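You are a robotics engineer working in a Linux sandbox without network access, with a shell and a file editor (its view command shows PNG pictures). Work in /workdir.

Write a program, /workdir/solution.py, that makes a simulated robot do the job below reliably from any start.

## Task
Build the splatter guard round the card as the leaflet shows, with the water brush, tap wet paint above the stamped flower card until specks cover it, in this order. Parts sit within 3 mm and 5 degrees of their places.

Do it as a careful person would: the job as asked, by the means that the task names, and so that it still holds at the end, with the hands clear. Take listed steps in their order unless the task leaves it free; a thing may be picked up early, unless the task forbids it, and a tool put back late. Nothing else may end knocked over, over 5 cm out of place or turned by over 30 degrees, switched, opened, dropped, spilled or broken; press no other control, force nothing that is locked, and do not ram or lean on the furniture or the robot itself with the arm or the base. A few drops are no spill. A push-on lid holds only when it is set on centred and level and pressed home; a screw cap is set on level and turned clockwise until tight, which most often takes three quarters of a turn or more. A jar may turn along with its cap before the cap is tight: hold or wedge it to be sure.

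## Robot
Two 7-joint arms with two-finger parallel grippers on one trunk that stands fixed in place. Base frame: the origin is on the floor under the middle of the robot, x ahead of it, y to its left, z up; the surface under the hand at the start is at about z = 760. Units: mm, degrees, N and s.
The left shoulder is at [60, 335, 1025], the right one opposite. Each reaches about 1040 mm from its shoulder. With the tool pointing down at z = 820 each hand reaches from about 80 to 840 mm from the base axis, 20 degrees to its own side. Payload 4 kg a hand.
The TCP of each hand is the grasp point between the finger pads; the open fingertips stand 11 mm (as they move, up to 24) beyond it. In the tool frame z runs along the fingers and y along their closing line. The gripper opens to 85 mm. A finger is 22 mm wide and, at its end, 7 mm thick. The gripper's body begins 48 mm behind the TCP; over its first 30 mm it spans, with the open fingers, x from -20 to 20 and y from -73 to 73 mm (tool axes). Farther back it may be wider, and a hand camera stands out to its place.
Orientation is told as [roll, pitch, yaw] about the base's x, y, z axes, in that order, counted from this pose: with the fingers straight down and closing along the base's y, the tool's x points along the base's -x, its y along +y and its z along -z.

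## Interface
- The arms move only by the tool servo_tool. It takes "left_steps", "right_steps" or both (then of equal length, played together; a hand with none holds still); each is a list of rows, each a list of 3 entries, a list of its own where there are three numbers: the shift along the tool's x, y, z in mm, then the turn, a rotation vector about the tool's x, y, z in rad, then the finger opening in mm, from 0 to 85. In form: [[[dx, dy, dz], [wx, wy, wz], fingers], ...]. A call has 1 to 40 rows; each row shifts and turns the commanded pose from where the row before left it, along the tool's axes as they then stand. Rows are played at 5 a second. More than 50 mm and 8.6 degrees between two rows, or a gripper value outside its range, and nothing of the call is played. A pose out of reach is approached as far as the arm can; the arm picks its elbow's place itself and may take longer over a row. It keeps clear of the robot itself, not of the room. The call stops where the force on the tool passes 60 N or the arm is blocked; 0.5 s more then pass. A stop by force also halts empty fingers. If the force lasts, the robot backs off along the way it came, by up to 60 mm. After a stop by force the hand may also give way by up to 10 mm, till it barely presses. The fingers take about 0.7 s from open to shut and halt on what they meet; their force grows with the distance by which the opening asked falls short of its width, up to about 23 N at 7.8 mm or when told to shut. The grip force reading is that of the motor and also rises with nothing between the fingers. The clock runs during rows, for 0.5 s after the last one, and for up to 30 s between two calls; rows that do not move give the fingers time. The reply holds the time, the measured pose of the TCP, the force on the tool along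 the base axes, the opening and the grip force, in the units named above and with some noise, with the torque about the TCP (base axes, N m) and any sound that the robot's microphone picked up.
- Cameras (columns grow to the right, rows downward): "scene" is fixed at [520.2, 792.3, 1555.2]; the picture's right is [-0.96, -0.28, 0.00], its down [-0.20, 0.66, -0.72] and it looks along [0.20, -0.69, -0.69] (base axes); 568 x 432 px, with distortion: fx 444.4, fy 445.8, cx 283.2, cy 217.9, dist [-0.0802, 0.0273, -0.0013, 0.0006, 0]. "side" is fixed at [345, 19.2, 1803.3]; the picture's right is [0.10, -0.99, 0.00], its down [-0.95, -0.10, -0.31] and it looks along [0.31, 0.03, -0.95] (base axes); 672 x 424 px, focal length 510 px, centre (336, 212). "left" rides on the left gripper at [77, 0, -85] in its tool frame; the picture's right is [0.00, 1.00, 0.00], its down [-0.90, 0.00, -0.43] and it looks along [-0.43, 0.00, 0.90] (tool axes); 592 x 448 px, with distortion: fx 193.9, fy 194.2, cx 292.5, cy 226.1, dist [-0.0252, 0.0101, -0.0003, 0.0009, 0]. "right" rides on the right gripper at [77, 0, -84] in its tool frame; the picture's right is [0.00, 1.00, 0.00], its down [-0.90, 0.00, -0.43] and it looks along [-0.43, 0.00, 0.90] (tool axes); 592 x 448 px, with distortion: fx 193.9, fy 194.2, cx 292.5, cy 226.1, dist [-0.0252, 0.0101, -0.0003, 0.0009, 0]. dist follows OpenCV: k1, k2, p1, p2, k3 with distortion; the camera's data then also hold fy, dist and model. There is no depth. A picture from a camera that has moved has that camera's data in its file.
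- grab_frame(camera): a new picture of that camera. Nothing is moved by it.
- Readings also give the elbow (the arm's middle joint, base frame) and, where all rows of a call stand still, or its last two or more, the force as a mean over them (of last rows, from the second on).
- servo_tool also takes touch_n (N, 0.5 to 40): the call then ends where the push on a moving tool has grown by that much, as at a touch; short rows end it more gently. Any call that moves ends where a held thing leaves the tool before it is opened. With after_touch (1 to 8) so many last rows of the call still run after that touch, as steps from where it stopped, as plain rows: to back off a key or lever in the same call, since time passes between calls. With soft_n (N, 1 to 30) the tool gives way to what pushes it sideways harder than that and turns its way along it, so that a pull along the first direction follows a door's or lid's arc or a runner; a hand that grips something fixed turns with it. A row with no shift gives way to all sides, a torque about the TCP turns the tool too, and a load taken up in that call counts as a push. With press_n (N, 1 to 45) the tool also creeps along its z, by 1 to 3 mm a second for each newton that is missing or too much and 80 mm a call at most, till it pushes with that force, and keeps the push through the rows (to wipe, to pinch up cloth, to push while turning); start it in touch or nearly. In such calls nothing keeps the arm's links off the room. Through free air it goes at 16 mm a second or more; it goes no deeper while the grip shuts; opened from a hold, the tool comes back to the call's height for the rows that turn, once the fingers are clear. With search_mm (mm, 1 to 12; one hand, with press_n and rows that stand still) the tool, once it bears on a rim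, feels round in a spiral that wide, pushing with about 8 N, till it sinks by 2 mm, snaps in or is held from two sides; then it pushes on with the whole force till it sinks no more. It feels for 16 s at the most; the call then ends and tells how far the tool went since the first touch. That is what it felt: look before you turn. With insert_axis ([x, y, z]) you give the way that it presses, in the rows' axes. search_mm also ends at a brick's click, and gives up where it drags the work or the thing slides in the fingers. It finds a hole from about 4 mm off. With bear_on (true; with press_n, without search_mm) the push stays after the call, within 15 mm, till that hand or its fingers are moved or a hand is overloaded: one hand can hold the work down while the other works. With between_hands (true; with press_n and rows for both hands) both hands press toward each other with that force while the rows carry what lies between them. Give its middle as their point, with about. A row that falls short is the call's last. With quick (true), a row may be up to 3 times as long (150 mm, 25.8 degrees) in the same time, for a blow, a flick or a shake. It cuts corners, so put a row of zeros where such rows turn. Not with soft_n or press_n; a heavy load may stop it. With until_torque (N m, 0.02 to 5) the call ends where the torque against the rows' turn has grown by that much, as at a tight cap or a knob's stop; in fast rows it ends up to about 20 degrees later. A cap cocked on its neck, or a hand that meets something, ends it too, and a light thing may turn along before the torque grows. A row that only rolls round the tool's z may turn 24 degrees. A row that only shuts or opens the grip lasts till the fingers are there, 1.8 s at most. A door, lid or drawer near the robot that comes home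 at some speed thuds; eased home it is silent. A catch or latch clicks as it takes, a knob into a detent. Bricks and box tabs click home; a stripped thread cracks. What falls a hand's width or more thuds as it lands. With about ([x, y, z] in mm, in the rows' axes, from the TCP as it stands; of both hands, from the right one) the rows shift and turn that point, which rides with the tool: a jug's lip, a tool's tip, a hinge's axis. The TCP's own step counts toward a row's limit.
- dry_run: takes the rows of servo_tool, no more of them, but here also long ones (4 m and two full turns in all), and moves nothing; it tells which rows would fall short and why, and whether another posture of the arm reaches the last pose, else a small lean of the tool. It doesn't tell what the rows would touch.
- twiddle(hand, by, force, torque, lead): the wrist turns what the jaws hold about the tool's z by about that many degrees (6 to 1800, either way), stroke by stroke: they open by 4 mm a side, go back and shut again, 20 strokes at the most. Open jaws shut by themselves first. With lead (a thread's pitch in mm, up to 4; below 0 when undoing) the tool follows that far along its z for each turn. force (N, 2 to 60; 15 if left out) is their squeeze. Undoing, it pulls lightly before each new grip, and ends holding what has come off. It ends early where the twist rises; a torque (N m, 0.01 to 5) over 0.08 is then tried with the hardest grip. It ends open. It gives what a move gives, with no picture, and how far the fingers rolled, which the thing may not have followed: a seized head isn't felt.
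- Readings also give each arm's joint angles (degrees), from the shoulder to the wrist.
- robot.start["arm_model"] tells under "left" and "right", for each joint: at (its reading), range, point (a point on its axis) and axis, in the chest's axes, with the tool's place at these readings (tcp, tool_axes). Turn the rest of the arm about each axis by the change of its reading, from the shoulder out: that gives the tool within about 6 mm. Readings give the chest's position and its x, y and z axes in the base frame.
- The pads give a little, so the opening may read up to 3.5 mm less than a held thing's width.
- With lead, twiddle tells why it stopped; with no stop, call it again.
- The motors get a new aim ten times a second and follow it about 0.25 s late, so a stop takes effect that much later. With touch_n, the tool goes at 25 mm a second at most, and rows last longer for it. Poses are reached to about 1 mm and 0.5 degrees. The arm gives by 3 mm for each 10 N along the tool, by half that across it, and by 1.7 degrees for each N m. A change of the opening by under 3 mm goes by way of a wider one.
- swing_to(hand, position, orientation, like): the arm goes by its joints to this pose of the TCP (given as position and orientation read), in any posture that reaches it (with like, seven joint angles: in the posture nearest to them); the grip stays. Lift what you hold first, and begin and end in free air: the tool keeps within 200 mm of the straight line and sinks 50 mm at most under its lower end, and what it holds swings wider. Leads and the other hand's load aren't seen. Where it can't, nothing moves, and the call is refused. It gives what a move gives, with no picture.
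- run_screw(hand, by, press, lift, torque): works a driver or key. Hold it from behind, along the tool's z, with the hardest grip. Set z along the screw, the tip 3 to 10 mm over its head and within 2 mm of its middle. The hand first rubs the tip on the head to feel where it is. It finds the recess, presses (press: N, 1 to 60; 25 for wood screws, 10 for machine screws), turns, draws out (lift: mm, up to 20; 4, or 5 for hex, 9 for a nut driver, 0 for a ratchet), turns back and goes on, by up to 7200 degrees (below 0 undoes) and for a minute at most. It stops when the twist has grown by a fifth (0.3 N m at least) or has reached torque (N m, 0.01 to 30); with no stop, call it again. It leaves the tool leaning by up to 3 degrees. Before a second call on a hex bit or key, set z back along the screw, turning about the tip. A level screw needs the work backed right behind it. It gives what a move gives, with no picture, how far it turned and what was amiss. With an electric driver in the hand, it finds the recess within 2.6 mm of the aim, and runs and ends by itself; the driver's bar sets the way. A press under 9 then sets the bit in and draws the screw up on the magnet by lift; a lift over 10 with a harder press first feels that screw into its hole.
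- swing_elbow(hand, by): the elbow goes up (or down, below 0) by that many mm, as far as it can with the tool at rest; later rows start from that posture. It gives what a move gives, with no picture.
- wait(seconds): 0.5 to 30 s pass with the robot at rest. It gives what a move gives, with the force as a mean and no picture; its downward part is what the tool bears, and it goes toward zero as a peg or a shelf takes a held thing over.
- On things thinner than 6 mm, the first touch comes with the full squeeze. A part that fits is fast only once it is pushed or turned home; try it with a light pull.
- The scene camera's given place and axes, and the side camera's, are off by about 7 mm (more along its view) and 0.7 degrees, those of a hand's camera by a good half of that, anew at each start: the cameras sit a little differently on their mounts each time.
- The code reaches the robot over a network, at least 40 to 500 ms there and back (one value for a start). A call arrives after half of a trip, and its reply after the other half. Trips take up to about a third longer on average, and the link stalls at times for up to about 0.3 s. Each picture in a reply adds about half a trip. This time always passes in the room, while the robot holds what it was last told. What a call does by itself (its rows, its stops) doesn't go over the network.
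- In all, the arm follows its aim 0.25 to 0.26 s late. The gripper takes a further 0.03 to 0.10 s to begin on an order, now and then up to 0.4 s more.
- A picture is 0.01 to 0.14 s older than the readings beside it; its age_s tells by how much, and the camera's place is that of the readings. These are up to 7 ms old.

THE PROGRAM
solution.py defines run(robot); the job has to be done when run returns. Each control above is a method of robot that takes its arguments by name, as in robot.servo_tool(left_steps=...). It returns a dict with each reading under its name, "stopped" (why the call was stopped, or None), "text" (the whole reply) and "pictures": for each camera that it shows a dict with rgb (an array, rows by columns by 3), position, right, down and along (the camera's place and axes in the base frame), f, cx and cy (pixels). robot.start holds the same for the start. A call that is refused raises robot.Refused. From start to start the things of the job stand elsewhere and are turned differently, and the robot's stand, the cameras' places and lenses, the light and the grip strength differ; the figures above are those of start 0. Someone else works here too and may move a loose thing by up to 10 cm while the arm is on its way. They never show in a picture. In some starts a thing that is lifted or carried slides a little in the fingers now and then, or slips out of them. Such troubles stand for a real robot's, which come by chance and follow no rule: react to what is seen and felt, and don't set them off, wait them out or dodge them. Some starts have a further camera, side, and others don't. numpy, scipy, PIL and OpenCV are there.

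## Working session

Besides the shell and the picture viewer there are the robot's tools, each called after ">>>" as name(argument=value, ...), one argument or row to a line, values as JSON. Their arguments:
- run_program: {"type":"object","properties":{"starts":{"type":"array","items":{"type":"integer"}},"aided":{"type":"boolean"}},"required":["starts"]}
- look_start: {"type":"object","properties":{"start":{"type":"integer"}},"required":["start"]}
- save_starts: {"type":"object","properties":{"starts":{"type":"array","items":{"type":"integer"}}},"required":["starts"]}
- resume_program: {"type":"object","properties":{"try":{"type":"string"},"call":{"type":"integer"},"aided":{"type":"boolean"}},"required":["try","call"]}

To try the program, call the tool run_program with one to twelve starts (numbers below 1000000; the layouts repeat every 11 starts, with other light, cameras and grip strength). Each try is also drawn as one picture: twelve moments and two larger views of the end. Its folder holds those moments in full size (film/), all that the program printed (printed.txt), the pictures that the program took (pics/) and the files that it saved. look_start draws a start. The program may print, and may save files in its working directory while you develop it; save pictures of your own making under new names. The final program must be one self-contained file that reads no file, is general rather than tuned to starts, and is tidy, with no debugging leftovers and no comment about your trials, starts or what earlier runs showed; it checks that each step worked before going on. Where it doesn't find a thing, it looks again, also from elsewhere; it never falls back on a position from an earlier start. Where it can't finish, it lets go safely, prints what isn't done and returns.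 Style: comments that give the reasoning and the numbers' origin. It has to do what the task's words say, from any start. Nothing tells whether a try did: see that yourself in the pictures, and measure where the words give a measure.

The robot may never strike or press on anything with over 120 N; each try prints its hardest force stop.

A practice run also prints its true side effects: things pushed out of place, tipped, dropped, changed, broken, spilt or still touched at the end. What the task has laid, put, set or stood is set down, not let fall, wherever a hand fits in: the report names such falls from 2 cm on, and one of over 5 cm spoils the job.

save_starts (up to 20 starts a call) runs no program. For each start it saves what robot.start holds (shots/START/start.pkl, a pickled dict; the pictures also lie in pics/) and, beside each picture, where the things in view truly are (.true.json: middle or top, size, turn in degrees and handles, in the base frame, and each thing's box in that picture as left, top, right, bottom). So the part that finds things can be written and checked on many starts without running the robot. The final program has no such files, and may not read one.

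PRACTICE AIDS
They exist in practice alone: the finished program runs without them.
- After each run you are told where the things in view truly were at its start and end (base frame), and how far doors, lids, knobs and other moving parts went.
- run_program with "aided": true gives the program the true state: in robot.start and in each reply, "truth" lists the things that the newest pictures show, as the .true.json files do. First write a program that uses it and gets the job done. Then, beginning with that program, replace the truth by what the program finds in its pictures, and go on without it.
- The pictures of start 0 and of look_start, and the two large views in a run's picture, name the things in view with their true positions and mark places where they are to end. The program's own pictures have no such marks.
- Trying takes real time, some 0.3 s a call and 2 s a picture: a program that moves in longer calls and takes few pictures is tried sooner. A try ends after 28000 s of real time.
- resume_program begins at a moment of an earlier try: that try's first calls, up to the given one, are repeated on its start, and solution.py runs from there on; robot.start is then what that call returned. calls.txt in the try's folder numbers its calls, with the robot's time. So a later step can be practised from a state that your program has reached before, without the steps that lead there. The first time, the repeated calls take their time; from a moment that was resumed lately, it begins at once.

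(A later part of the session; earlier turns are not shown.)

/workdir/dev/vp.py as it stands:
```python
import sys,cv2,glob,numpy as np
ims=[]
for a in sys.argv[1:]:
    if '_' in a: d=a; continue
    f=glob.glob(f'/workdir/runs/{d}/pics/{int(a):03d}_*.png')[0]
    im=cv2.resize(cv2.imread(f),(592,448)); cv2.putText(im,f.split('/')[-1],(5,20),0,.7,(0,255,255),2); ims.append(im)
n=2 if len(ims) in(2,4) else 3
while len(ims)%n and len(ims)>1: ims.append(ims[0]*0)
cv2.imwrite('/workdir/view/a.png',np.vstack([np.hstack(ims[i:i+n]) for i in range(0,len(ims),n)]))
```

View /workdir/view/a.png

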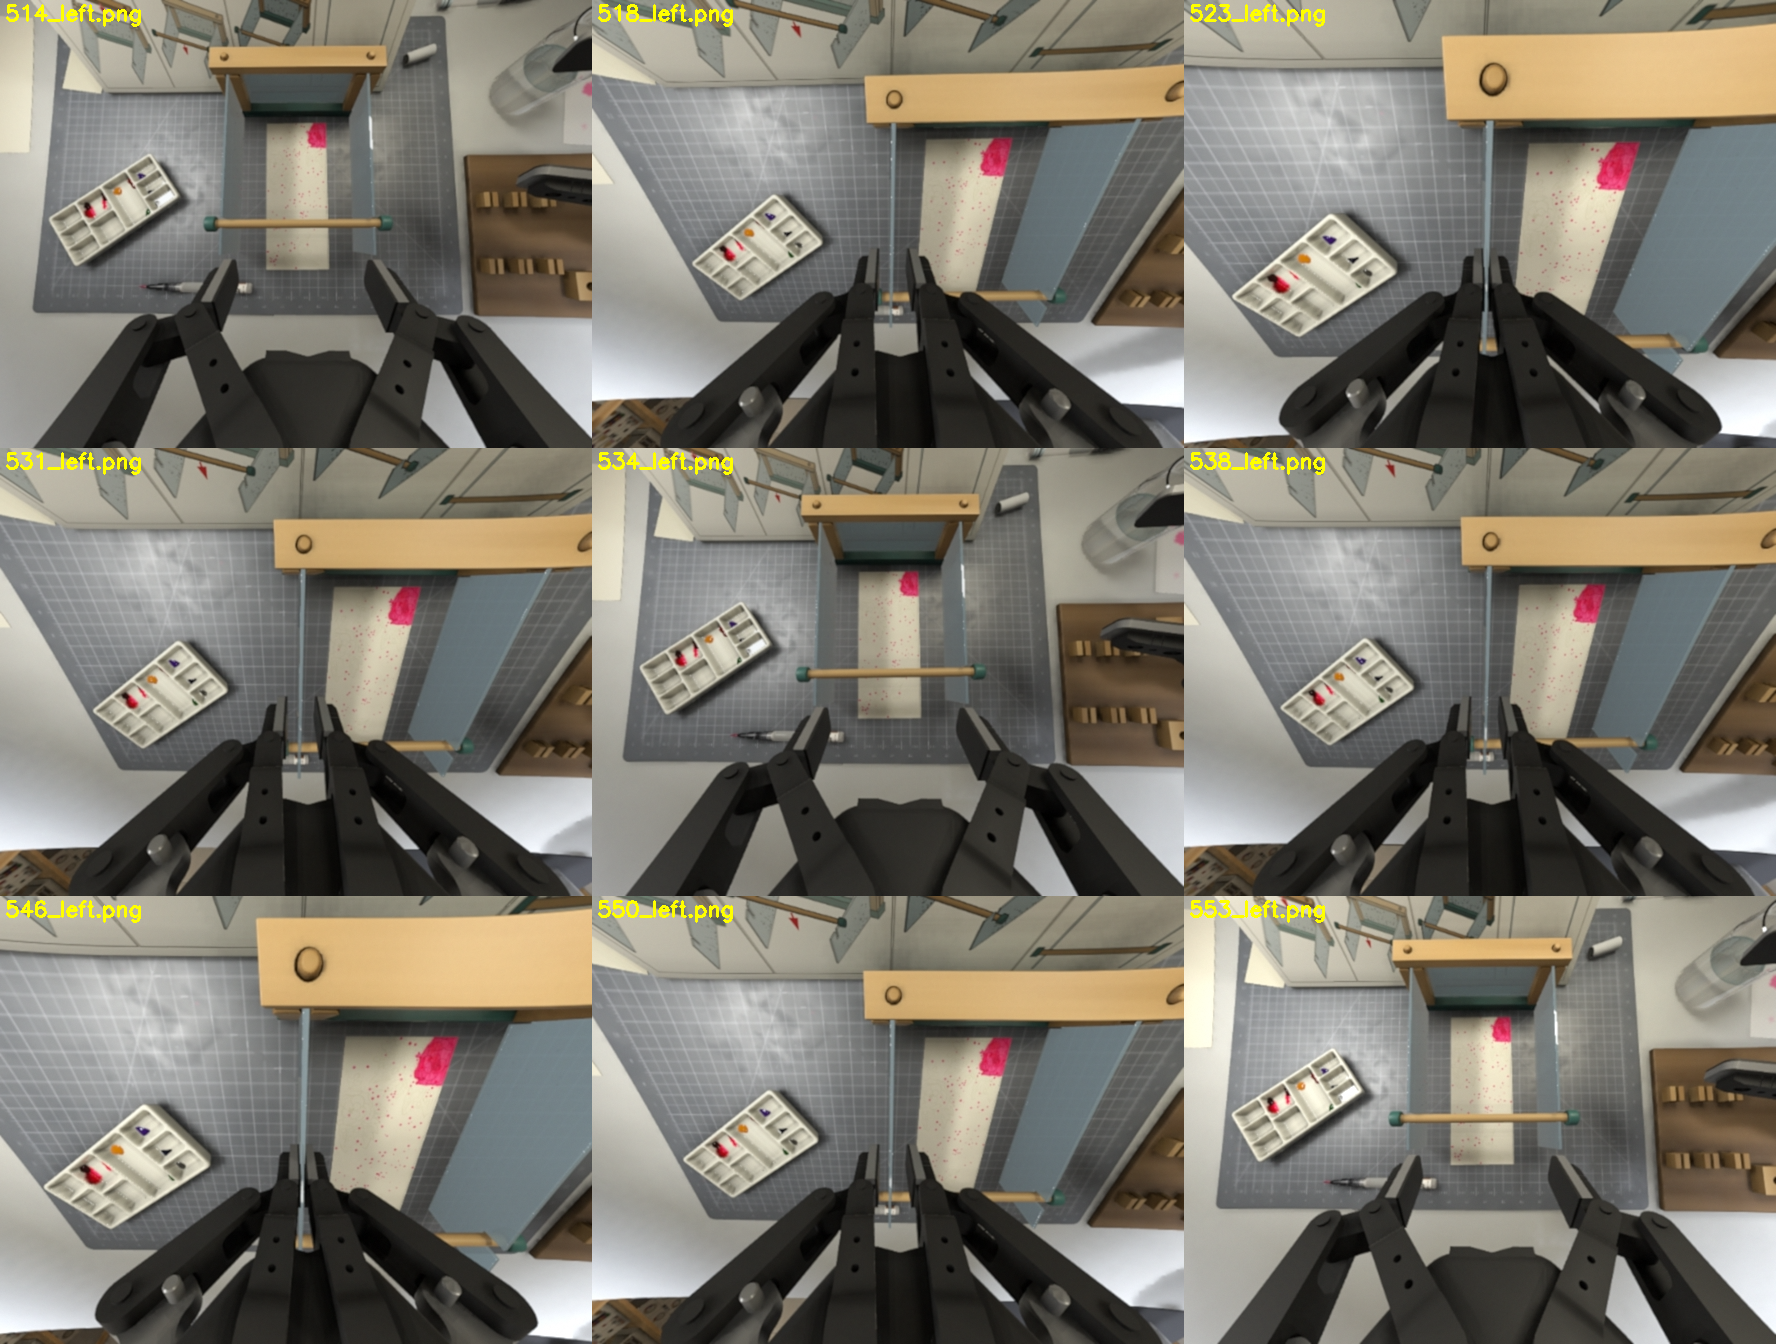

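```bash
cd /workdir && cat src/75_build.py src/90_run.py
```

```text
# ---------------------------------------------------------------- building the guard

# For each place: the part, and how far above its seat it first meets the guard.
STEPS = {"left post": (POST, 10), "right post": (POST, 10), "back": (SHORT, 60), "left side": (LONG, 59),
         "right side": (LONG, 59), "top": (BRACE, 13), "bar": (ROD, 18)}
# The joints take a part within about 1 mm, so misses are tried again on a 1 mm grid.
PECKS = [[(0, 0), (0, 0), (0, 1), (0, -1)], [(0, 0), (-1, 0), (1, 0), (-1, 1), (1, -1), (1, 1), (-1, -1)],
         [(0, 0), (2, 0), (-2, 0), (0, 2), (0, -2)]]
LIES_ON = {"bar": (LONG,), "top": (POST, SHORT, LONG)}
TONGUE = shift(104)     # a side panel's end in the post's groove; it can swing round that


def error(name, T):
    """How far a part at T, in the rail's frame, is off its place: mm and degrees."""
    shape = STEPS[name][0]
    twins = {POST: [turn(Z, a) for a in range(0, 360, 90)], LONG: [FLAT]}.get(shape, FLIPS)
    distance, turned = min((apart(PLACES[name], T @ twin) for twin in twins), key=sum)
    return distance, 90 - abs(angle(T[:3, 0], Y) - 90) if shape is ROD else turned


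class Builder(Survey):
    """The left hand sets the parts in; the right one hands them over and looks on from the side."""

    def __init__(self, robot):
        super().__init__(robot)
        self.placed = {}
        self.corrections = collections.Counter()
        self.checked = 0        # the count of mishaps when the guard was last looked over
        self.drift = np.zeros(6)        # how far the rail has come from its first pose, by all looks together

    def seat_of(self, name, *offset):
        return self.rail.T @ shift(*offset) @ PLACES[name]

    def offset(self, name, thing, frame=None):
        return apply(inv(self.rail.T if frame is None else frame), self.where(thing)[:3, 3]) - PLACES[name][:3, 3]

    def steady_frame(self):
        return self.home @ nudge(self.drift)

    def follow_rail(self, poses, doubt):
        """Average in the poses that the cameras see; follow a jump as far as all agree on it, but for `doubt` mm."""
        seen = np.array([as_nudge(inv(self.home) @ T) for T in poses])
        play = doubt * np.array([1, 1, 1, 0.3, 0.3, 0.3])       # 0.3 degrees make 1 mm at the rod
        self.drift = np.clip(self.drift + 0.15 * (seen - self.drift).sum(0), seen.min(0) - play, seen.max(0) + play)

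    def watch(self):
        """Bring the right camera to the guard's right side."""
        target = apply(self.rail.T, (-70, -50, 50))
        views = [viewing(target, far, tilt, toward, toward)
                 for far, tilt, toward in itertools.product((270, 330), (70, 55), (70, 55, 40))]
        T = self.standpoint("right", views, 85, 30)
        if T is not None and max(apart(T, self.aim["right"])) > 10:
            self.travel("right", T, 85)

    def see_guard(self):
        """Pictures by both hands. The rail lies loose, so its pose is brought up to date by each."""
        self.watch()
        pictures = [self.look(hand) for hand in OTHER]
        firm = {name: thing for name, thing in self.placed.items() if thing.shape not in (LONG, ROD)}
        frame = [(RAIL, np.eye(4))] + [(thing.shape, PLACES[name]) for name, thing in firm.items()]
        screens = self.screens(self.rail, *firm.values())
        known, freedom = self.rail.T, (2, 2, 0.05, 0.02, 0.02, 1)
        if fit(frame, known, pictures, freedom, (3, 1.5, 1), screens)[1] < 0.5:
            pushed = [known @ shift(x, y) for x, y in itertools.product(range(-32, 33, 8), repeat=2)]
            known = refit(frame, known, pushed, pictures, freedom, screens)[0]
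        for picture in pictures:
            T, score = fit(frame, known, [picture], freedom, (3, 1.5, 1), screens)
            log("  guard", as_nudge(inv(self.home) @ T), score)
            if score > 0.35:
                break
        else:
            self.rail.lost = not self.placed
            raise Trouble("the guard is not as it was")
        seen, score = fit(frame, T, pictures[1:], (1, 1, 1, 0.05, 0.05, 1), (3, 1.5, 1), screens)
        log("  right sees", as_nudge(inv(T) @ seen)[[0, 1, 2, 5]], score)
        if score > 0.35:        # between them the two cameras are off by up to 1 mm; let the right one agree
            pictures[1].stated = shift(*(T - seen)[:3, 3]) @ pictures[1].stated
            self.follow_rail([T, shift(z=(T - seen)[2, 3]) @ seen], 0.4)
        else:       # the left camera alone, with the guard at the edge of its picture
            self.follow_rail([T], 3)
            T = self.steady_frame()
        log("  drift", self.drift)
        for thing in self.placed.values():
            thing.T = T @ inv(self.rail.T) @ thing.T
        self.rail.T = T
        return pictures

    def enter(self, name, thing):
        """Peck lightly at the joint until the part sinks in: 6 N sideways would slide the whole mat."""
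        depth = STEPS[name][1]
        # A side panel passes the rail with no play, so it goes down 2.5 farther out.
        out = 2.5 if thing.shape is LONG else 0
        newtons = 6 if thing.shape in (POST, SHORT) else 4      # these two fit closely and rub
        for pecks in PECKS:
            pictures = self.see_guard()
            if self.opening("left") < thing.grasp.width - 8:      # far more than the pads give
                self.put_aside("left")
                raise Trouble(f"the {thing.shape.name} rolled over between the fingers")
            self.inspect(thing, pictures)
            for x, y in pecks:
                hover = self.seat_of(name, x - out, y, depth + 3) @ inv(thing.T)
                above = self.offset(name, thing)[2] - depth - 3
                if above > 5:       # the first way down, which leads the back panel between the pins
                    hover = shift(z=above * (thing.shape is SHORT)) @ hover
                self.move("left", hover, HOLD, step=6)
                self.touch("left", (0, 0, depth - 7 - self.offset(name, thing)[2]), newtons)
                self.check_holds()
                log("  peck", x, y, self.offset(name, thing) - [0, 0, depth])
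                if self.offset(name, thing)[2] < depth - 3.5:
                    return
            self.move("left", shift(z=5) @ self.aim["left"], *REST)
        raise Trouble(f"the {thing.shape.name} does not go in")

    def lower(self, name, thing, height):
        self.touch("left", (0, 0, height - self.offset(name, thing)[2]), 5, 12)
        self.check_holds()
        log("  down", self.offset(name, thing))
        if self.offset(name, thing)[2] > max(height, 0) + 3:
            raise Trouble(f"the {thing.shape.name} sticks")

    def line_up(self, name, thing):
        """Correct the part's place just above its seat; a post thereby draws back the loose rail, if it pushed it."""
        frame, height = self.steady_frame(), 0.8
        for _ in range(8):
            log("  lined up", self.offset(name, thing, frame))
            if (np.abs(self.offset(name, thing, frame) - height * Z) < (0.6, 0.6, 1.5)).all():
                break
            self.move("left", frame @ shift(z=height) @ PLACES[name] @ inv(thing.T), *REST, step=3)

    def let_down_back(self, thing):
        """The lower finger is in the back panel's way: open, carry it down on that fingertip, and slide out."""
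        T, rail = self.aim["left"], self.rail.T
        tip = (0, -42.5 * np.sign(T[2, 1]), fingertip(85))
        dipped = rail @ turn(Y, 20) @ inv(rail) @ T
        tip_way = apply(rail, [(6, 0, 12), (-15, 0, 12), (-60, 0, 40)])
        way = [shift(*(place - apply(dipped, tip))) @ dipped for place in tip_way]
        thing.T, thing.hand = self.seat_of("back"), None
        self.move("left", 68, 76, T @ shift(z=4), 85, HOLD, step=4)
        self.move("left", way[0], HOLD, step=6, swing=3)
        self.move("left", way[1], step=5)
        self.move("left", way[2], *REST)

    def sits(self, name, thing, pictures):
        """Whether the pictures show the part in its place, with a margin on the task's 3 mm and 5 degrees."""
        shape, seat, screens = thing.shape, self.seat_of(name), self.screens(thing)
        slid = [seat @ shift(x) for x in range(-18, 19, 6) if shape in (LONG, ROD)]
        swung = [seat @ TONGUE @ turn(Z, a) @ inv(TONGUE) for a in (-7, -3.5, 3.5, 7) if shape is LONG]
        T, score = refit(shape, seat, slid + swung, pictures, (2, 2, 1, 1, 1, 2), screens)
        if slid:        # only their ends tell how far these have slid, so those get a second, wider pull
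            T = fit(shape, T, pictures, (4, 4, 1, 1, 1, 2), (6, 4, 3, 1.5, 1), screens)[0]
        log("  sits", name, as_nudge(inv(self.seat_of(name)) @ T), score, "TRUE", true_error(self, name))
        thing.T, thing.lost = T, score < 0.35
        self.find_again(thing)
        distance, turned = error(name, inv(self.steady_frame()) @ thing.T)
        # The margin shrinks with each correction, as what is left may be the cameras' own error.
        good = distance < 3 - 0.9 * 0.6 ** self.corrections[name] and turned < 4
        self.corrections[name] += not good and distance < 4
        log("  off", name, distance, good)
        return good

    def spare(self, name):
        """The part for a place: the one in hand or already there, else the nearest that gave least trouble."""
        free = [thing for thing in self.things if thing.shape is STEPS[name][0] and thing not in self.placed.values()]
        there = [thing for thing in free if np.linalg.norm(self.offset(name, thing)) < 40]
        return max(free, key=lambda thing: (bool(thing.hand), thing in there, -thing.failures, thing.T[1, 3]))

    def in_joint(self, name, thing):
        """Whether a side panel or the rod has only slid or swung a little, and need not be taken out."""
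        distance, turned = error(name, inv(self.rail.T) @ thing.T)
        if thing.shape is LONG:
            distance = apart(self.seat_of(name) @ TONGUE, thing.T @ TONGUE)[0]
        return thing.shape in (LONG, ROD) and not thing.hand and distance < 7 and turned < 12     # the tongue is 8 long

    def clear_away(self, thing):
        self.placed = {name: part for name, part in self.placed.items() if part is not thing}
        self.fetch(thing, lambda grasp: 0)
        self.put_aside("left")
        self.find_again(thing)

    def drag_clear(self, thing):
        """What has fallen under the rod is lifted out with the rod off."""
        if "bar" not in self.placed or np.linalg.norm(self.offset("bar", thing)[:2]) > 90:
            return super().drag_clear(thing)
        self.clear_away(self.placed["bar"])
        return self.clear_away(thing)

    def draw_off_card(self, hand):
        """Draw the load off the card sideways while the other hand's fingertips hold that down, if both have room."""
        thing, other = self.load(hand), OTHER[hand]
        points, shut, presses = self.obstacles(other), thing.grasp._replace(width=0, opening=0), []
        round_about = range(-90, 91, 45)
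        for x, y, *lean in itertools.product((-80, 0, 80), (-22, 22), (0, 20, 40), round_about, round_about):
            T = tool(apply(self.card.T, (x, y, 0)), *lean) @ shift(z=-fingertip(0))
            T = shift(z=MAT + 2 - lowest(T, hand_boxes(0))) @ T
            presses.append((self.fitness(other, T, shut, points, 60), T))
        cost, press = min(presses, key=first)
        aside = heading(self.card.T[:3, 1] * (inv(self.card.T) @ self.where(thing))[1, 3])
        # Half the card's width frees any edge; rising meanwhile clears what lies beside it.
        ends = [shift(*(45 * bearing(aside + a) + 30 * Z)) @ self.aim[hand] for a in (0, 40, -40, 80, -80)]
        end = self.standpoint(hand, ends, self.opening(hand), 1)
        log("pin", cost, brief(press), end is not None and brief(end))
        if cost < 2 and end is not None:
            self.checked = -1
            self.travel(other, press @ shift(z=-60), 0)
            self.move(other, shift(z=6) @ press, HOLD, step=10)
            self.touch(other, (0, 0, -14), 4)
            self.move(other, shift(z=-4) @ self.aim[other], HOLD)       # some 6 N, by the arm's give
            log("pressing", self.force(other))
            self.move(hand, shift(z=-15) @ end, shift(z=30) @ end, step=4)
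            log("pressing", self.force(other))
            self.move(other, press @ shift(z=-60), step=10)

    def lift(self, hand):
        """A fallen panel that leans a little over the card may have caught its edge, and would carry it off."""
        thing = self.load(hand)
        T, paper = self.where(thing), apply(self.card.T, CARD.skin)
        leans = thing.shape in (LONG, SHORT) and 3 < abs(wrap(angle(T[:3, 1], Z), 180)) < 30
        if leans and inside(T, thing.shape.boxes, paper, 20).any() and not self.load(OTHER[hand]):
            self.draw_off_card(hand)
        super().lift(hand)

    def set_in(self, name):
        (shape, depth), thing = STEPS[name], self.spare(name)
        thing.failures += 1
        # The hand holds the back panel by its top and bottom edges, and so stops 32 above its seat.
        stop, hover = (32, depth + 18) if shape is SHORT else (0, depth + 12 + SLIDE)
        goal, points = self.seat_of(name, 0, 0, stop), self.obstacles("left", thing, other_hand=False)
        in_joint = self.in_joint(name, thing)

        def cost(grasp):
            T = goal @ grasp.plain
            blocks = shape is ROD and T[1, 2] > 0.5     # leaning to the right, it leaves the other hand no view
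            return self.fitness("left", T, grasp, points, hover - stop) + blocks if grasp.final else np.inf

        self.fetch(thing, cost, lift=not in_joint)
        if self.offset(name, thing)[2] > 6 or not in_joint:
            self.travel("left", self.seat_of(name, 0, 0, hover) @ inv(thing.T))
            self.enter(name, thing)
            self.lower(name, thing, {SHORT: stop, LONG: 4, ROD: 4}.get(shape, -3))
        if shape in (LONG, ROD):
            self.inspect(thing, self.see_guard())
        if shape is SHORT:
            self.let_down_back(thing)
        else:
            self.line_up(name, thing)
            self.release("left")
        if not self.sits(name, thing, self.see_guard()):
            raise Trouble(f"the {shape.name} does not sit right")
        self.placed[name] = thing

    def check_guard(self):
        """Look the whole guard over; parts that have been pushed out of place count as not set in."""
        rod = apply(self.rail.T, (-185, 0, 45))     # in the picture's middle, so that the fingers don't hide its knobs
        views = [viewing(rod, far, tilt) for far in (210, 240) for tilt in (30, 45)]
        self.watch()
        self.travel("left", min(views, key=lambda T: max(strain("left", T), 0.6)), 85)
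        pictures = self.see_guard()
        self.placed = {name: thing for name, thing in self.placed.items() if self.sits(name, thing, pictures)}
        self.confirm(self.card, pictures[:1])
        self.centre_card()
        self.checked = self.mishaps

    def centre_card(self):
        """Something may have pushed the card: draw it back if it is not well within the guard's place."""
        place = self.rail.T @ shift(-133, 0, -13.6)
        for _ in range(3):
            off = apply(inv(place) @ self.card.T, CARD.edges[:, :3])
            log("card", brief(self.card.T), np.abs(off).max(0))
            if (np.abs(off[:, :2]) < (128, 68)).all():
                return
            goal = place @ turn(Z, 180 * (place[:3, 0] @ self.card.T[:3, 0] < 0))
            self.drag(self.card, [goal @ inv(self.card.T)], 60)
            self.find_again(self.card)
        raise Trouble("the card does not lie within the guard")

    def next_part(self):
        # The card and the side panels lie loose, so a mishap may have shifted them.
        if self.checked < self.mishaps and len(self.placed) > 2 and not any(map(self.load, OTHER)):
            self.check_guard()
        name = next(name for name in STEPS if name not in self.placed)
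        log("=====", name); save(self, name.replace(" ", "_"))
        # A part that has to go in from above again would lever off what lies on it.
        for upper, shapes in LIES_ON.items():
            thing = next(thing for thing in self.things if thing.shape is STEPS[upper][0])
            in_the_way = STEPS[name][0] in shapes and (thing.hand or np.linalg.norm(self.offset(upper, thing)) < 40)
            if in_the_way and not self.in_joint(name, self.spare(name)):
                return self.clear_away(thing)
        return self.set_in(name)

    def build(self):
        for _ in range(5):
            while len(self.placed) < len(STEPS):
                self.persist(self.next_part)
            self.persist(self.check_guard)
            if len(self.placed) == len(STEPS):
                return
        raise Trouble("the guard's parts do not stay in their places")


# ---------------------------------------------------------------- the job

def run(robot):
    job = Painter(robot)
    steps = [("finding the things", job.survey), ("building the guard", job.build),
             ("spattering the card", job.paint), ("the last check of the guard", job.build)]
    try:
        while steps:
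            steps[0][1]()
            print(f"Done: {steps.pop(0)[0]}.")
    except (Trouble, robot.Refused) as trouble:
        log(traceback.format_exc())
        print(f"Giving up: {trouble}. Not done: {', '.join(name for name, _ in steps)}.")
    job.stand_clear()
```

```bash
cd /workdir && cat src/70_survey.py src/50_arms.py
```

```text
# ---------------------------------------------------------------- finding the things

# Tool poses for calibration, as unlike as the wrist allows: twist, tilt, heading of the tilt, place.
VIEWS = [(150, 0, 0, (0, 0, 230)), (100, 30, 0, (-40, -30, 160)), (70, 30, 90, (0, -40, 220)),
         (20, 35, 90, (0, -60, 140)), (0, 35, -90, (0, 80, 190)), (-50, 30, -30, (-20, 40, 130)),
         (-90, 25, 0, (30, -20, 200))]


def within_reach(hand, T):
    return min((shift(-back) @ T for back in range(0, 200, 20)), key=lambda U: max(strain(hand, U), 0.7))


class Survey(Bench):
    """Finds the things, at the start and whenever one is lost."""

    def __init__(self, robot):
        super().__init__(robot)
        self.rail = self.card = self.palette = self.brush = None
        self.mishaps = 0

    def spot_rail(self):
        """Roughly where the work is: from the hands as they stand, else from other places, looking ahead."""
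        fits = []
        for step, proof in ((None, 0.35), ((120, 60, 0), 0.3), ((-40, -120, 0), 0.25)):
            if step:
                self.go_both({hand: [tool(self.aim[hand][:3, 3] + step, 35), *REST] for hand in OTHER})
            pictures = [self.look(hand) for hand in OTHER]
            for picture in pictures:
                picture.eye.balance([picture])
            relief = Relief(pictures, (450, -450), (1050, 650), 4)
            fits += [fit(RAIL, T, pictures, (6, 20, 2, 0.2, 0.2, 3), (16, 10, 5, 3, 2))[::-1]
                     for _, T in relief.candidates(RAIL, shift(z=MAT + 14), range(-45, 46, 3), 8)]
            score, T = max(fits, key=first, default=(0, None))
            log("spot", [(round(s, 2), U[:2, 3].round().tolist()) for s, U in fits])
            if score > proof:       # a modest share, as the cameras do not agree yet
                return level(*T[:2, 3], MAT + 14, heading(T[:3, 0]))
        raise Trouble("the rail is not to be seen")

    def calibration_round(self):
        """Both hands look at the table from seven sides; returns the pictures once the cameras are known."""
        middles = {"left": apply(self.home, (-230, 80, -17)), "right": apply(self.home, (-230, -280, 3))}
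        marks = {"left": apply(self.home, (-190, 80, 0)), "right": apply(self.home, (-190, -130, 0))}
        for aside in (0, 40):
            pictures = {hand: [] for hand in OTHER}
            for twist, tilt, toward, place in VIEWS:
                goals = {hand: tool(middles[hand] + place + aside * Y, tilt, toward, side * twist)
                         for hand, side in (("left", -1), ("right", 1))}
                self.go_both({hand: [within_reach(hand, T), *REST] for hand, T in goals.items()})
                for hand in OTHER:
                    pictures[hand].insert(0, self.look(hand))
            for hand in OTHER:
                self.eyes[hand].balance(pictures[hand])
            results = [calibrate(pictures[hand], marks[hand]) for hand in OTHER]
            log("cal", results)
            if all(count >= 30 and misfit < 0.7 for count, misfit in results):
                return pictures
        raise Trouble("the hand cameras could not be calibrated")

    def look_round(self, place):
        """Pictures of a place from four sides, by the nearer hand unless that one is full."""
        hand = "left" if place[1] > 0 else "right"
        if self.load(hand) and abs(place[1]) < 250:
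            hand = OTHER[hand]
        if abs(self.aim[OTHER[hand]][1, 3] - place[1]) < 450:
            self.make_way(OTHER[hand])
        target, pictures = np.array([*place[:2], TABLE + 25]), []
        toward = heading(target - SHOULDER[hand])
        middle = middle_twist(hand, tool(target))
        for twist in middle + np.array([135, 45, -45, -135]) * (1 if self.twist[hand] > middle else -1):
            views = [viewing(target, far, tilt, toward, twist) for far in (230, 280, 330) for tilt in (0, 15, 30, 45)]
            T = self.standpoint(hand, views, 85, 25)
            if T is not None:
                with contextlib.suppress(Trouble):
                    self.travel(hand, T, None if self.load(hand) else 85)
                    pictures.append(self.look(hand))
        return pictures

    def relief_round(self, place):
        place = np.clip(place[:2], (380, -600), (self.home[0, 3] - 80, 600))
        pictures = self.look_round(place)
        return Relief(pictures, place - 250, place + 250) if len(pictures) > 1 else None

    def vacant(self, shape, T):
        """Whether no known thing fills that place."""
        inner = apply(T, 0.7 * shape.skin[::7] + 0.3 * shape.skin.mean(0))
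        return not any(inside(self.where(t), t.shape.boxes, inner).mean() > 0.2 for t in self.things if not t.lost)

    def claim(self, picture):
        """Mark the edges of the known things: they prove nothing about another one."""
        picture.claimed[:] = 0
        strokes = []
        for thing in [t for t in self.things if not t.lost and t.shape is not LEAFLET]:
            e, _ = edges_in_view(thing.shape, self.where(thing), picture, self.screens(thing))
            ends = e[:, None, :3] + e[:, None, 3:6] * [[-0.6], [0.6]] * thing.shape.spacing
            strokes += list(np.rint(picture.project(apply(self.where(thing), ends))).astype(np.int32))
        cv2.polylines(picture.claimed, strokes, False, 1, 2)

    def try_pose(self, shape, T, pictures):
        """The proof and the fitted pose of a guess. An edge that other things hide counts as a third of a miss."""
        screens = self.screens()
        freedom = (4, 4, 4, 6, 6, 6) if shape in GRASPS else (4, 4, 0.3, 0.1, 0.1, 3)
        T, score = fit(shape, T, pictures, freedom, (6, 4, 2, 1.5, 1), screens)
        free, whole = (sum(len(edges_in_view(shape, T, p, others)[0]) for p in pictures) for others in (screens, ()))
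        return score * free / (free + (whole - free) / 3 + 1) * self.vacant(shape, T), T

    def search(self, shape, relief, guesses=()):
        """The proof and the pose of one more thing of this shape. The guesses are tried first."""
        def best(poses):
            return max([self.try_pose(shape, T, relief.pictures) for T in poses], key=first, default=(0, None))

        for picture in relief.pictures:
            self.claim(picture)
        score, T = best(guesses)
        if score < shape.proof:
            floors = (TABLE + 1, BOARD_TOP) if shape in GRASPS else (TABLE,) if shape in (BOARD, JAR) else (MAT,)
            rests = [(shift(z=floor) @ lying, yaws) for lying, yaws in RESTS[shape] for floor in floors]
            likely = [[T for _, T in relief.candidates(shape, *how, 10) if self.vacant(shape, T)] for how in rests]
            score, T = best([T for poses in likely for T in poses[:2 if shape is POST else 4]])
        log("search", shape.name, score, "" if T is None else brief(T))
        if score < 0.8 and shape in GRASPS and self.mishaps:
            rough, yaws = relief.coarser(), range(0, 360, 4)
            likely = [c for lying in tumbles(shape) for c in rough.candidates(shape, shift(z=MAT) @ lying, yaws, 8)]
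            poses = [U for _, U in sorted(likely, key=first, reverse=True) if self.vacant(shape, U)][:40]
            score, T = max((score, T), best(poses), key=first)
            log("tumbled", shape.name, score, "" if T is None else brief(T))
        if shape is LONG and T is not None:     # only its notch and its tongue tell which way round it lies
            score, T = best([T @ flip @ shift(x) for flip in FLIPS for x in (0, -8, 8)])
        if not score:
            return 0, None
        if shape is POST:       # its two ends differ only by the tenon and the pin
            T = max((T, T @ turn(X, 180)), key=lambda U: 0.3 * (U[2, 2] > 0.95)
                    + fit(POST_ENDS, U, relief.pictures, [0.3] * 6, (1.5, 1), self.screens())[1])
        corners = apply(T, shape.edges[:, :3])
        low = corners[corners[:, 2].argmin()]
        log("  found", score, brief(T), true_thing(self, shape))
        return score, shift(z=np.clip(self.floor(low) - low[2], 0, 2)) @ T

    def find(self, shape, near, relief=None, guesses=()):
        """Search the pictures at hand, then look afresh: at the place, then at others round it."""
        best = self.search(shape, relief, guesses) if relief else (0, None)
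        steps = [(0, 0), (-140, 0), (0, -220), (0, 220), (-140, -220), (-140, 220), (-70, -440), (-70, 440)]
        # A thing that has fallen among others may be partly hidden, so less is asked of it as the search goes on.
        while best[0] < shape.proof - 0.025 * min(8 - len(steps), 6):
            if not steps:
                raise Trouble(f"the {shape.name} is not to be found")
            relief = self.relief_round(near[:2] + steps.pop(0))
            if relief:
                best = max(best, self.search(shape, relief, guesses), key=first)
        return best[1]

    def slots(self, shape):
        return [self.board.T @ slot @ turn(Z, a) for slot in RACK.get(shape, []) for a in (0, 180)]

    def find_again(self, thing):
        if not thing.lost:
            return
        save(self, "lost")
        place, relief = thing.T[:3, 3], None
        if self.floor(place) == BOARD_TOP:      # the board may have been moved, with all that is on it
            relief = self.relief_round(place)
            self.board.lost = True
            score, T = self.search(BOARD, relief, [self.board.T]) if relief else (0, None)
            self.board.lost = False
            if score > BOARD.proof and max(apart(T, self.board.T)) > 3:
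                moved = T @ inv(self.board.T)
                for rider in [t for t in self.things if not t.hand and self.floor(t.T[:3, 3]) == BOARD_TOP]:
                    rider.T = moved @ rider.T
        thing.T, thing.lost = self.find(thing.shape, place, relief, [thing.T, *self.slots(thing.shape)]), False

    def persist(self, step, *args):
        """Do a step; after a mishap, get clear, find what was lost and do it again."""
        stuck = 0
        for tries in itertools.count(1):
            for thing in self.things:
                self.find_again(thing)
            try:
                return step(*args)
            except (Trouble, self.robot.Refused) as trouble:
                print(f"Mishap: {trouble}.")
                log("MISHAP", trouble)
                self.mishaps += 1
                self.back_off()
                if tries == 12 or self.mishaps > 30:
                    raise
            # Three failures in a row with a thing in hand may lie with the way that it is held.
            stuck = stuck + 1 if any(map(self.load, OTHER)) else 0
            for hand in OTHER:
                if stuck % 3 == 0 and self.load(hand):
                    with contextlib.suppress(Trouble):
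                        self.put_aside(hand)

    def survey(self):
        """Find the things on the mat, round the rail, and then those to the right of the mat."""
        def found(shape, relief, guesses=()):
            middle = np.array([relief.xs.mean(), relief.ys.mean()])
            return self.add(shape, self.find(shape, middle, relief, guesses))

        self.home = self.spot_rail()
        leaflet = self.add(LEAFLET, self.home @ BEHIND_RAIL)
        pictures = self.calibration_round()
        corner = self.home[:2, 3]
        relief = Relief(pictures.pop("left"), corner + (-400, -270), corner + (60, 420))
        self.rail, self.card, self.palette, self.brush = (found(s, relief) for s in (RAIL, CARD, PALETTE, BRUSH))
        self.home = self.rail.T = level(*self.rail.T[:2, 3], MAT + 14, heading(self.rail.T[:3, 0]))
        leaflet.T = self.home @ BEHIND_RAIL
        pictures["right"] += self.look_round(corner + (-200, -470))
        relief = Relief(pictures.pop("right"), corner + (-440, -760), corner + (100, -200))
        self.board = found(BOARD, relief)
        score, jar = self.search(JAR, relief)
        if score > JAR.proof:
            self.add(JAR, jar)
        for shape in (LONG, LONG, SHORT, ROD, BRACE, POST, POST):
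            found(shape, relief, self.slots(shape))

# ---------------------------------------------------------------- moving the arms

HOLD = None                 # in a list of waypoints: a row that stands still
REST = [HOLD, HOLD]         # lets the arm come to rest, so that its reading fits the next picture
OTHER = {"left": "right", "right": "left"}
UPPER_ARM, FOREARM = 421.0, 314.0       # from the arm model
USUAL_POSTURE = [-25, 11, 0, 103, 0, 56, 0]     # elbow up, wrist bent down, the rolling joints mid-range


def middle_twist(hand, T):
    """The twist that has the last joint mid-range: the forearm's heading, elbow a little outward."""
    return heading(T[:3, 3] - WRIST * T[:3, 2] - SHOULDER[hand]) + (-20 if hand == "left" else 20)


def unwound(hand, T, last_joint=0.0):
    """The pose's twist, give or take whole turns, that goes best with this angle of the last joint."""
    near = middle_twist(hand, T) + (-last_joint if hand == "left" else last_joint)
    return near + wrap(lean_and_twist(T)[1] - near)


def strain(hand, T):
    """How awkward a tool pose is for the arm: about 0 if easy, over 1 near a joint's end."""
    wrist = T[:3, 3] - WRIST * T[:3, 2] - SHOULDER[hand]
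    d = np.linalg.norm(wrist)
    if not 270 < d < 728 or wrist[0] < 60:
        return 100.0
    along = (UPPER_ARM ** 2 - FOREARM ** 2 + d ** 2) / (2 * d)
    w = wrist / d
    up = unit(Z - w * w[2])
    swing = np.radians([-50, -25, 0, 25, 50])[:, None]
    elbow = along * w + np.sqrt(UPPER_ARM ** 2 - along ** 2) * (np.cos(swing) * up + np.sin(swing) * np.cross(w, up))
    bend = np.degrees(np.arccos(np.clip(unit(wrist - elbow) @ T[:3, 2], -1, 1))).min()     # joint 6 ends at 117
    twist = abs(wrap(lean_and_twist(T)[1] - middle_twist(hand, T)))                           # joint 7 at 175
    ends = np.array([(d - 620) / 95, (400 - d) / 105, (bend - 70) / 40, (twist - 50) / 105])
    return float(np.maximum(ends, 0).max() ** 3)


class Arms:
    """Turns lists of waypoints into servo rows. A waypoint is a pose, a finger opening or HOLD."""

    def __init__(self, robot):
        self.robot, self.last = robot, robot.start
        self.eyes = {hand: Eye() for hand in OTHER}
        self.order = {hand: min(85.0, self.opening(hand)) for hand in OTHER}
        self.aim, self.twist = {}, {}
        self.came_from = {hand: self.measured(hand) for hand in OTHER}
        for hand in OTHER:
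            self.resync(hand)

    def measured(self, hand):
        axes = Rotation.from_euler("xyz", self.last[hand + "_orientation"], degrees=True).as_matrix()
        return pose(self.last[hand + "_position"], axes @ np.diag([-1.0, 1.0, -1.0]))

    def opening(self, hand):
        return max(float(self.last[hand + "_gripper_width"]), 0.0)

    def force(self, hand):
        return np.array(self.last[hand + "_force"], float)

    def wrist_bend(self, hand):
        return self.last[hand + "_joint angles"][5]

    def path(self, hand, way, step=45.0, swing=8.0):
        """Pose, twist and opening along the waypoints, at most `step` mm and `swing` degrees apart."""
        path = [(self.aim[hand], self.twist[hand], self.order[hand])]
        for goal in way:
            T, twist, opening = path[-1]
            if np.ndim(goal) == 0:
                path.append((T, twist, opening if goal is HOLD else float(goal)))
                continue
            (lean, now), (new_lean, new) = lean_and_twist(T), lean_and_twist(goal)
            now = twist + wrap(now - twist)
            by = wrap(new - now) if abs(wrap(new - now)) < 12 else unwound(hand, goal) - now
            n = int(np.ceil(max(apart(T, goal)[0] / step, np.hypot(np.linalg.norm(new_lean - lean), by) / swing, 1)))
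            while True:
                shares = np.arange(1, n + 1) / n
                poses = [leaning(T[:3, 3] + f * (goal - T)[:3, 3], lean + f * (new_lean - lean), now + f * by)
                         for f in shares]
                if max(apart(a, b)[1] for a, b in zip([T] + poses, poses)) <= swing + 0.3:
                    break
                n += 1
            path += [(U, now + f * by, opening) for U, f in zip(poses, shares)]
        return path

    @staticmethod
    def rows(path):
        steps = [as_nudge(inv(a[0]) @ b[0]) for a, b in zip(path, path[1:])]
        return [[s[:3].tolist(), np.radians(s[3:]).tolist(), end[2]] for s, end in zip(steps, path[1:])]

    def go_both(self, ways, step=45.0, swing=8.0, **options):
        """Play the hands' waypoints together; returns why they were stopped, or None."""
        plans, self.came_from = {}, {hand: self.measured(hand) for hand in OTHER}
        for hand, way in ways.items():
            path = self.path(hand, way, step, swing)
            plans[hand] = self.rows(path)
            self.aim[hand], self.twist[hand], self.order[hand] = path[-1]
        count = max(map(len, plans.values()))
        for hand, rows in plans.items():
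            rows += [[[0, 0, 0], [0, 0, 0], self.order[hand]]] * (count - len(rows))
        for done in range(0, count, 40):        # a call takes 40 rows at most
            steps = {hand + "_steps": rows[done:done + 40] for hand, rows in plans.items()}
            self.last = self.robot.servo_tool(**steps, **options)
            if self.last["stopped"]:
                break
        if self.last["stopped"] or "out of reach" in self.last["text"]:
            for hand in plans:
                self.resync(hand)
        elif not options:
            # Each move ends some 0.7 mm off at random, and the sum of the rows drifts: follow the mean.
            for hand in plans:
                if len(ways[hand]) > 1 and ways[hand][-1] is HOLD and np.linalg.norm(self.force(hand)) < 2.5:
                    self.aim[hand] = self.aim[hand] @ nudge(0.35 * as_nudge(inv(self.aim[hand]) @ self.measured(hand)))
        return self.last["stopped"]

    def go(self, hand, *way, **options):
        return self.go_both({hand: way}, **options)

    def resync(self, hand):
        """Count the next steps from where the tool is, not from where it was sent."""
        forearm, bend, roll = self.last[hand + "_joint angles"][4:]
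        self.aim[hand] = self.measured(hand)
        # With the wrist bent the other way, the forearm's roll undoes part of the last joint's.
        self.twist[hand] = unwound(hand, self.aim[hand], roll + forearm * (bend < 0))

    def touch(self, hand, by, newtons, speed=6.0):
        """Move until something pushes back; a stop comes 0.25 s late, so the speed sets the overshoot."""
        start = self.aim[hand]
        stopped = self.go(hand, shift(*by) @ start, step=speed / 5, touch_n=newtons)
        if stopped:     # the robot leaves its aim on the line, as far along as the tool got
            self.aim[hand] = shift(*(unit(by) * (unit(by) @ (self.measured(hand) - start)[:3, 3]))) @ start
        return stopped is not None

    def raise_elbow(self, hand, by=150):
        with contextlib.suppress(self.robot.Refused):
            self.last = self.robot.swing_elbow(hand=hand, by=by)
            self.resync(hand)

    def untangle(self, hand):
        """Swing an arm that is far from its usual posture back into it; returns whether it could."""
        if np.abs(np.subtract(self.last[hand + "_joint angles"], USUAL_POSTURE))[:6].max() > 45:
            try:
                self.last = self.robot.swing_to(hand=hand, position=list(self.last[hand + "_position"]),
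                                                orientation=list(self.last[hand + "_orientation"]), like=USUAL_POSTURE)
            except self.robot.Refused:
                return False
            self.resync(hand)
        return True

    def look(self, hand):
        data = self.robot.grab_frame(camera=hand)["pictures"][hand]
        hands = [(self.measured(hand), finger_boxes(self.opening(hand))),
                 (self.measured(OTHER[hand]), hand_boxes(self.opening(OTHER[hand]), 4))]
        return Picture(data, self.eyes[hand], self.opening(hand), hands, self.measured(hand) @ CAMERA)


def viewing(target, distance, tilt=0.0, toward=0.0, twist=0.0):
    """The tool pose with this lean and twist whose camera looks at the target from that far."""
    T = tool((0, 0, 0), tilt, toward, twist)
    return shift(*(target - apply(T @ CAMERA, [0, 0, distance]))) @ T


def gap(T, boxes, points):
    """The least distance from the points to boxes that stand at pose T; below 0 where one is inside."""
    local = apply(inv(T), points)
    local = local[((local > boxes[:, 0].min(0) - 40) & (local < boxes[:, 1].max(0) + 40)).all(1)].astype(np.float32)
    least = 40.0
    for low, high in boxes.astype(np.float32):
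        out = np.maximum(low - local, local - high)
        out = out[(out[:, 0] < least) & (out[:, 1] < least) & (out[:, 2] < least)]
        if len(out):
            least = min(least, (np.linalg.norm(np.maximum(out, 0), axis=1) + np.minimum(out.max(1), 0)).min())
    return float(least)


def lowest(T, boxes):
    return float((T[2, 3] + np.minimum(boxes[:, 0] * T[2, :3], boxes[:, 1] * T[2, :3]).sum(1)).min())
```

```bash
cd /workdir && python3 dev/vp.py 102_start318 557 566 578 586 592 608 618 622 624
```

```text
(no output)
```

View /workdir/view/a.png

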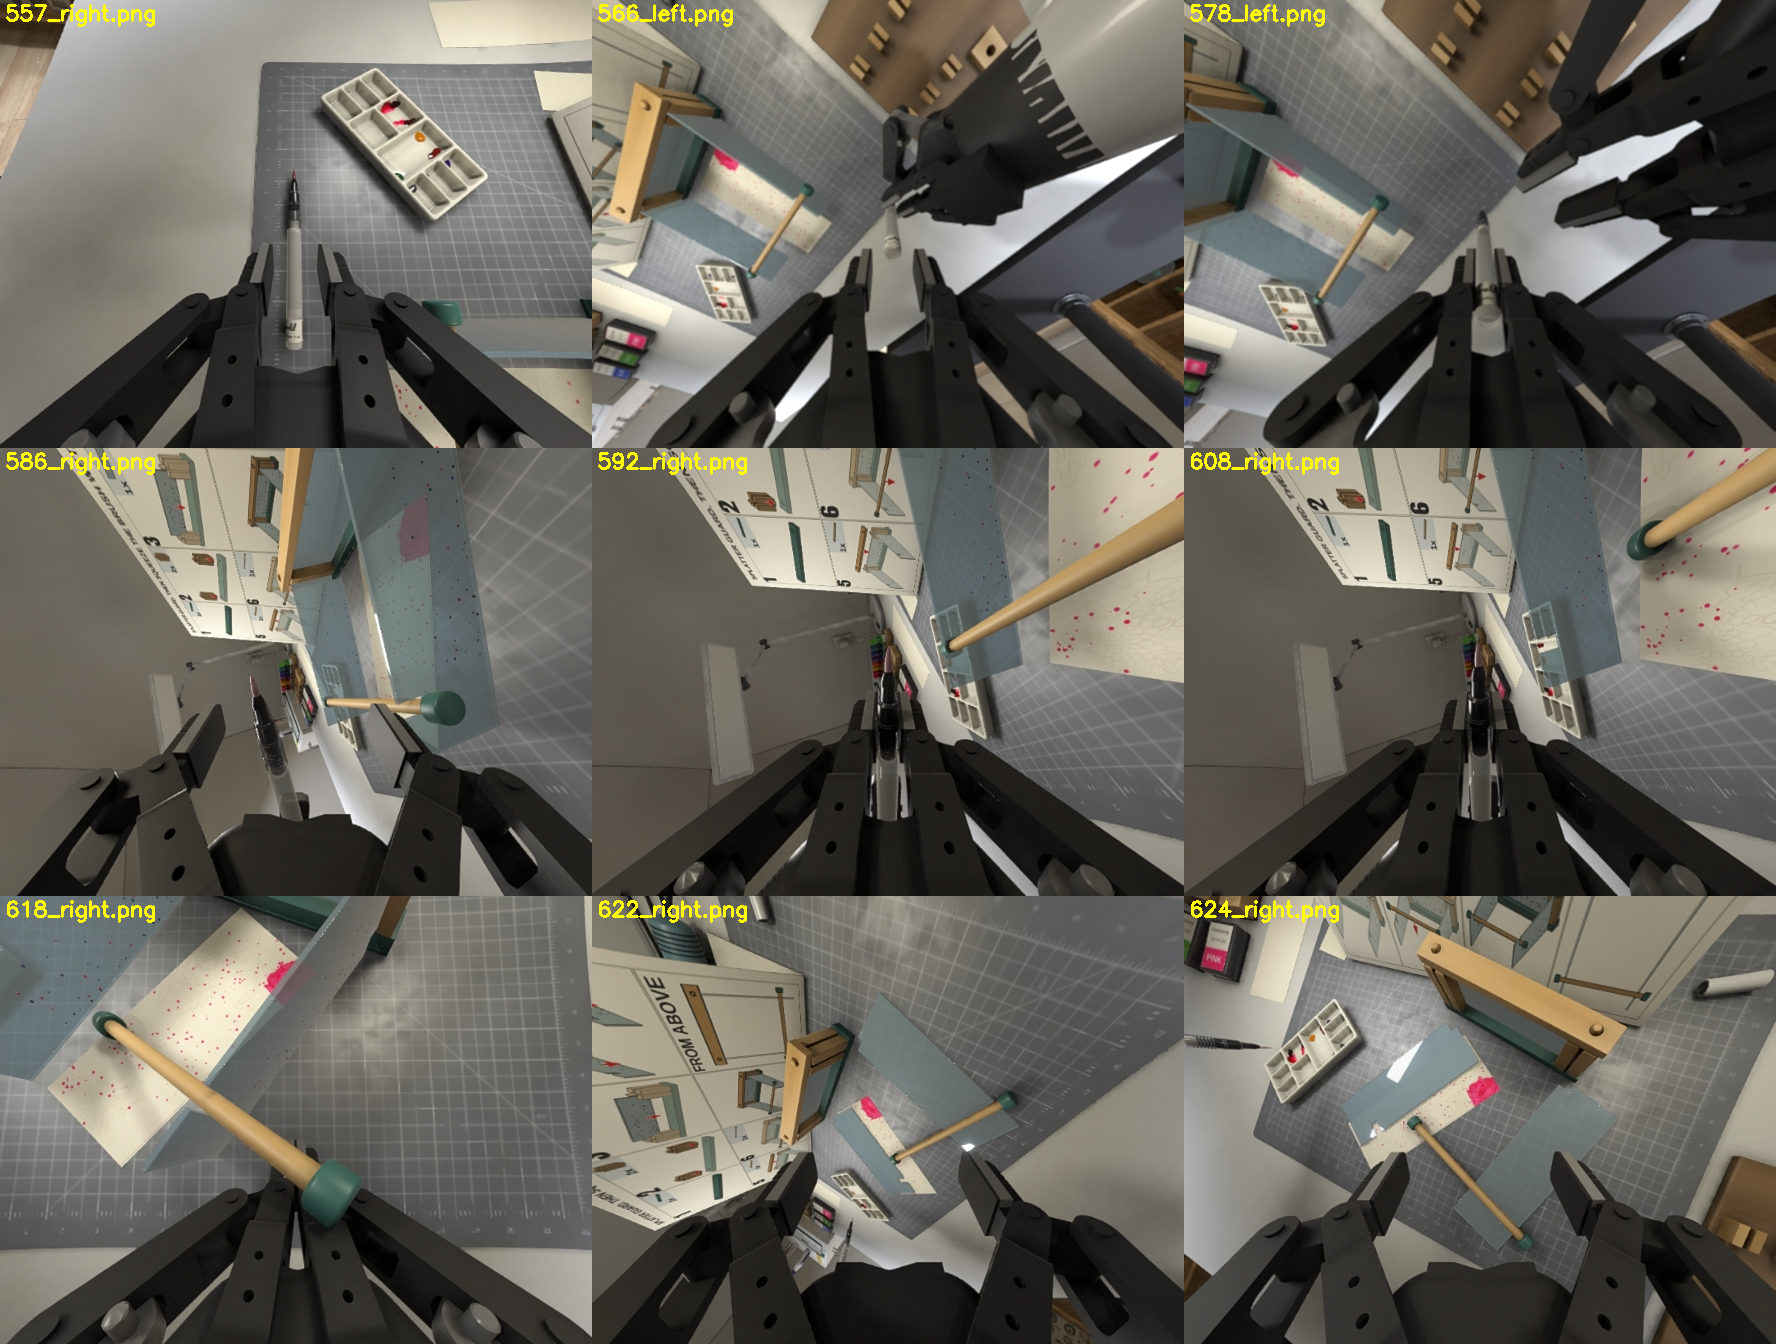

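```bash
cd /workdir && cat > /tmp/z.py <<'E'
import cv2,numpy as np,json,glob
d='runs/102_start318/pics/'
L=[('553_left',(170,150,420,340)),('554_right',(150,80,450,308)),('566_left',(60,130,280,297)),('567_right',(0,0,592,448)),('578_left',(50,150,270,317)),('586_right',(280,170,500,337))]
ims=[]
for n,(a,b,c,e) in L:
    im=cv2.resize(cv2.imread(d+n+'.png')[b:e,a:c],(592,448),interpolation=cv2.INTER_CUBIC); cv2.putText(im,n,(5,20),0,.7,(0,255,255),2); ims.append(im)
cv2.imwrite('view/a.png',np.vstack([np.hstack(ims[:3]),np.hstack(ims[3:])]))
E
python3 /tmp/z.py; ls runs/102_start318/pics | grep -v png | tail -5; cat dev/t_when.py; cat runs/102_start318/pics/557_right.json | head -50
```

```text
685_left.json
688_left.json
690_left.json
692_left.json
695_left.json
MAIN=1
exec(open('/workdir/dev/t_end.py').read())
log=lambda *a:None
d='/workdir/runs/'+sys.argv[1]; j=setup(d)
W=lambda T:np.r_[(T-j.R)[:2,3],heading(T[:3,0])]
print('home',W(j.home)); T=j.home
for a in sys.argv[2:]:
    n,k=map(int,a.split(':'))
    fr=[(RAIL,np.eye(4))]+[(STEPS[m][0],PLACES[m]) for m in list(STEPS)[:k] if STEPS[m][0] not in (LONG,ROD)]
    out=[]
    for h,m in (('left',n),('right',n+1)):
        U,s=fit(fr,T,[load(d+f'/pics/{m:03d}_{h}.json',j.E[h],85 if h=='right' else 20)],(2,2,.05,.02,.02,1) if h=='left' else (2,2,1,.05,.05,1),(5,3,1.5,1)); out+=[W(U),round(s,2)]
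    print(a,*out)
{"position": [507.6, 347.8, 948.5], "right": [0.9997, -0.0008, 0.0231], "down": [0.005, -0.9675, -0.2527], "along": [0.0226, 0.2527, -0.9673], "f": 193.9, "cx": 292.5, "cy": 226.1, "fy": 194.2, "dist": [-0.0252, 0.0101, -0.0003, 0.0009, 0], "model": "radial", "age_s": 0.107}
```

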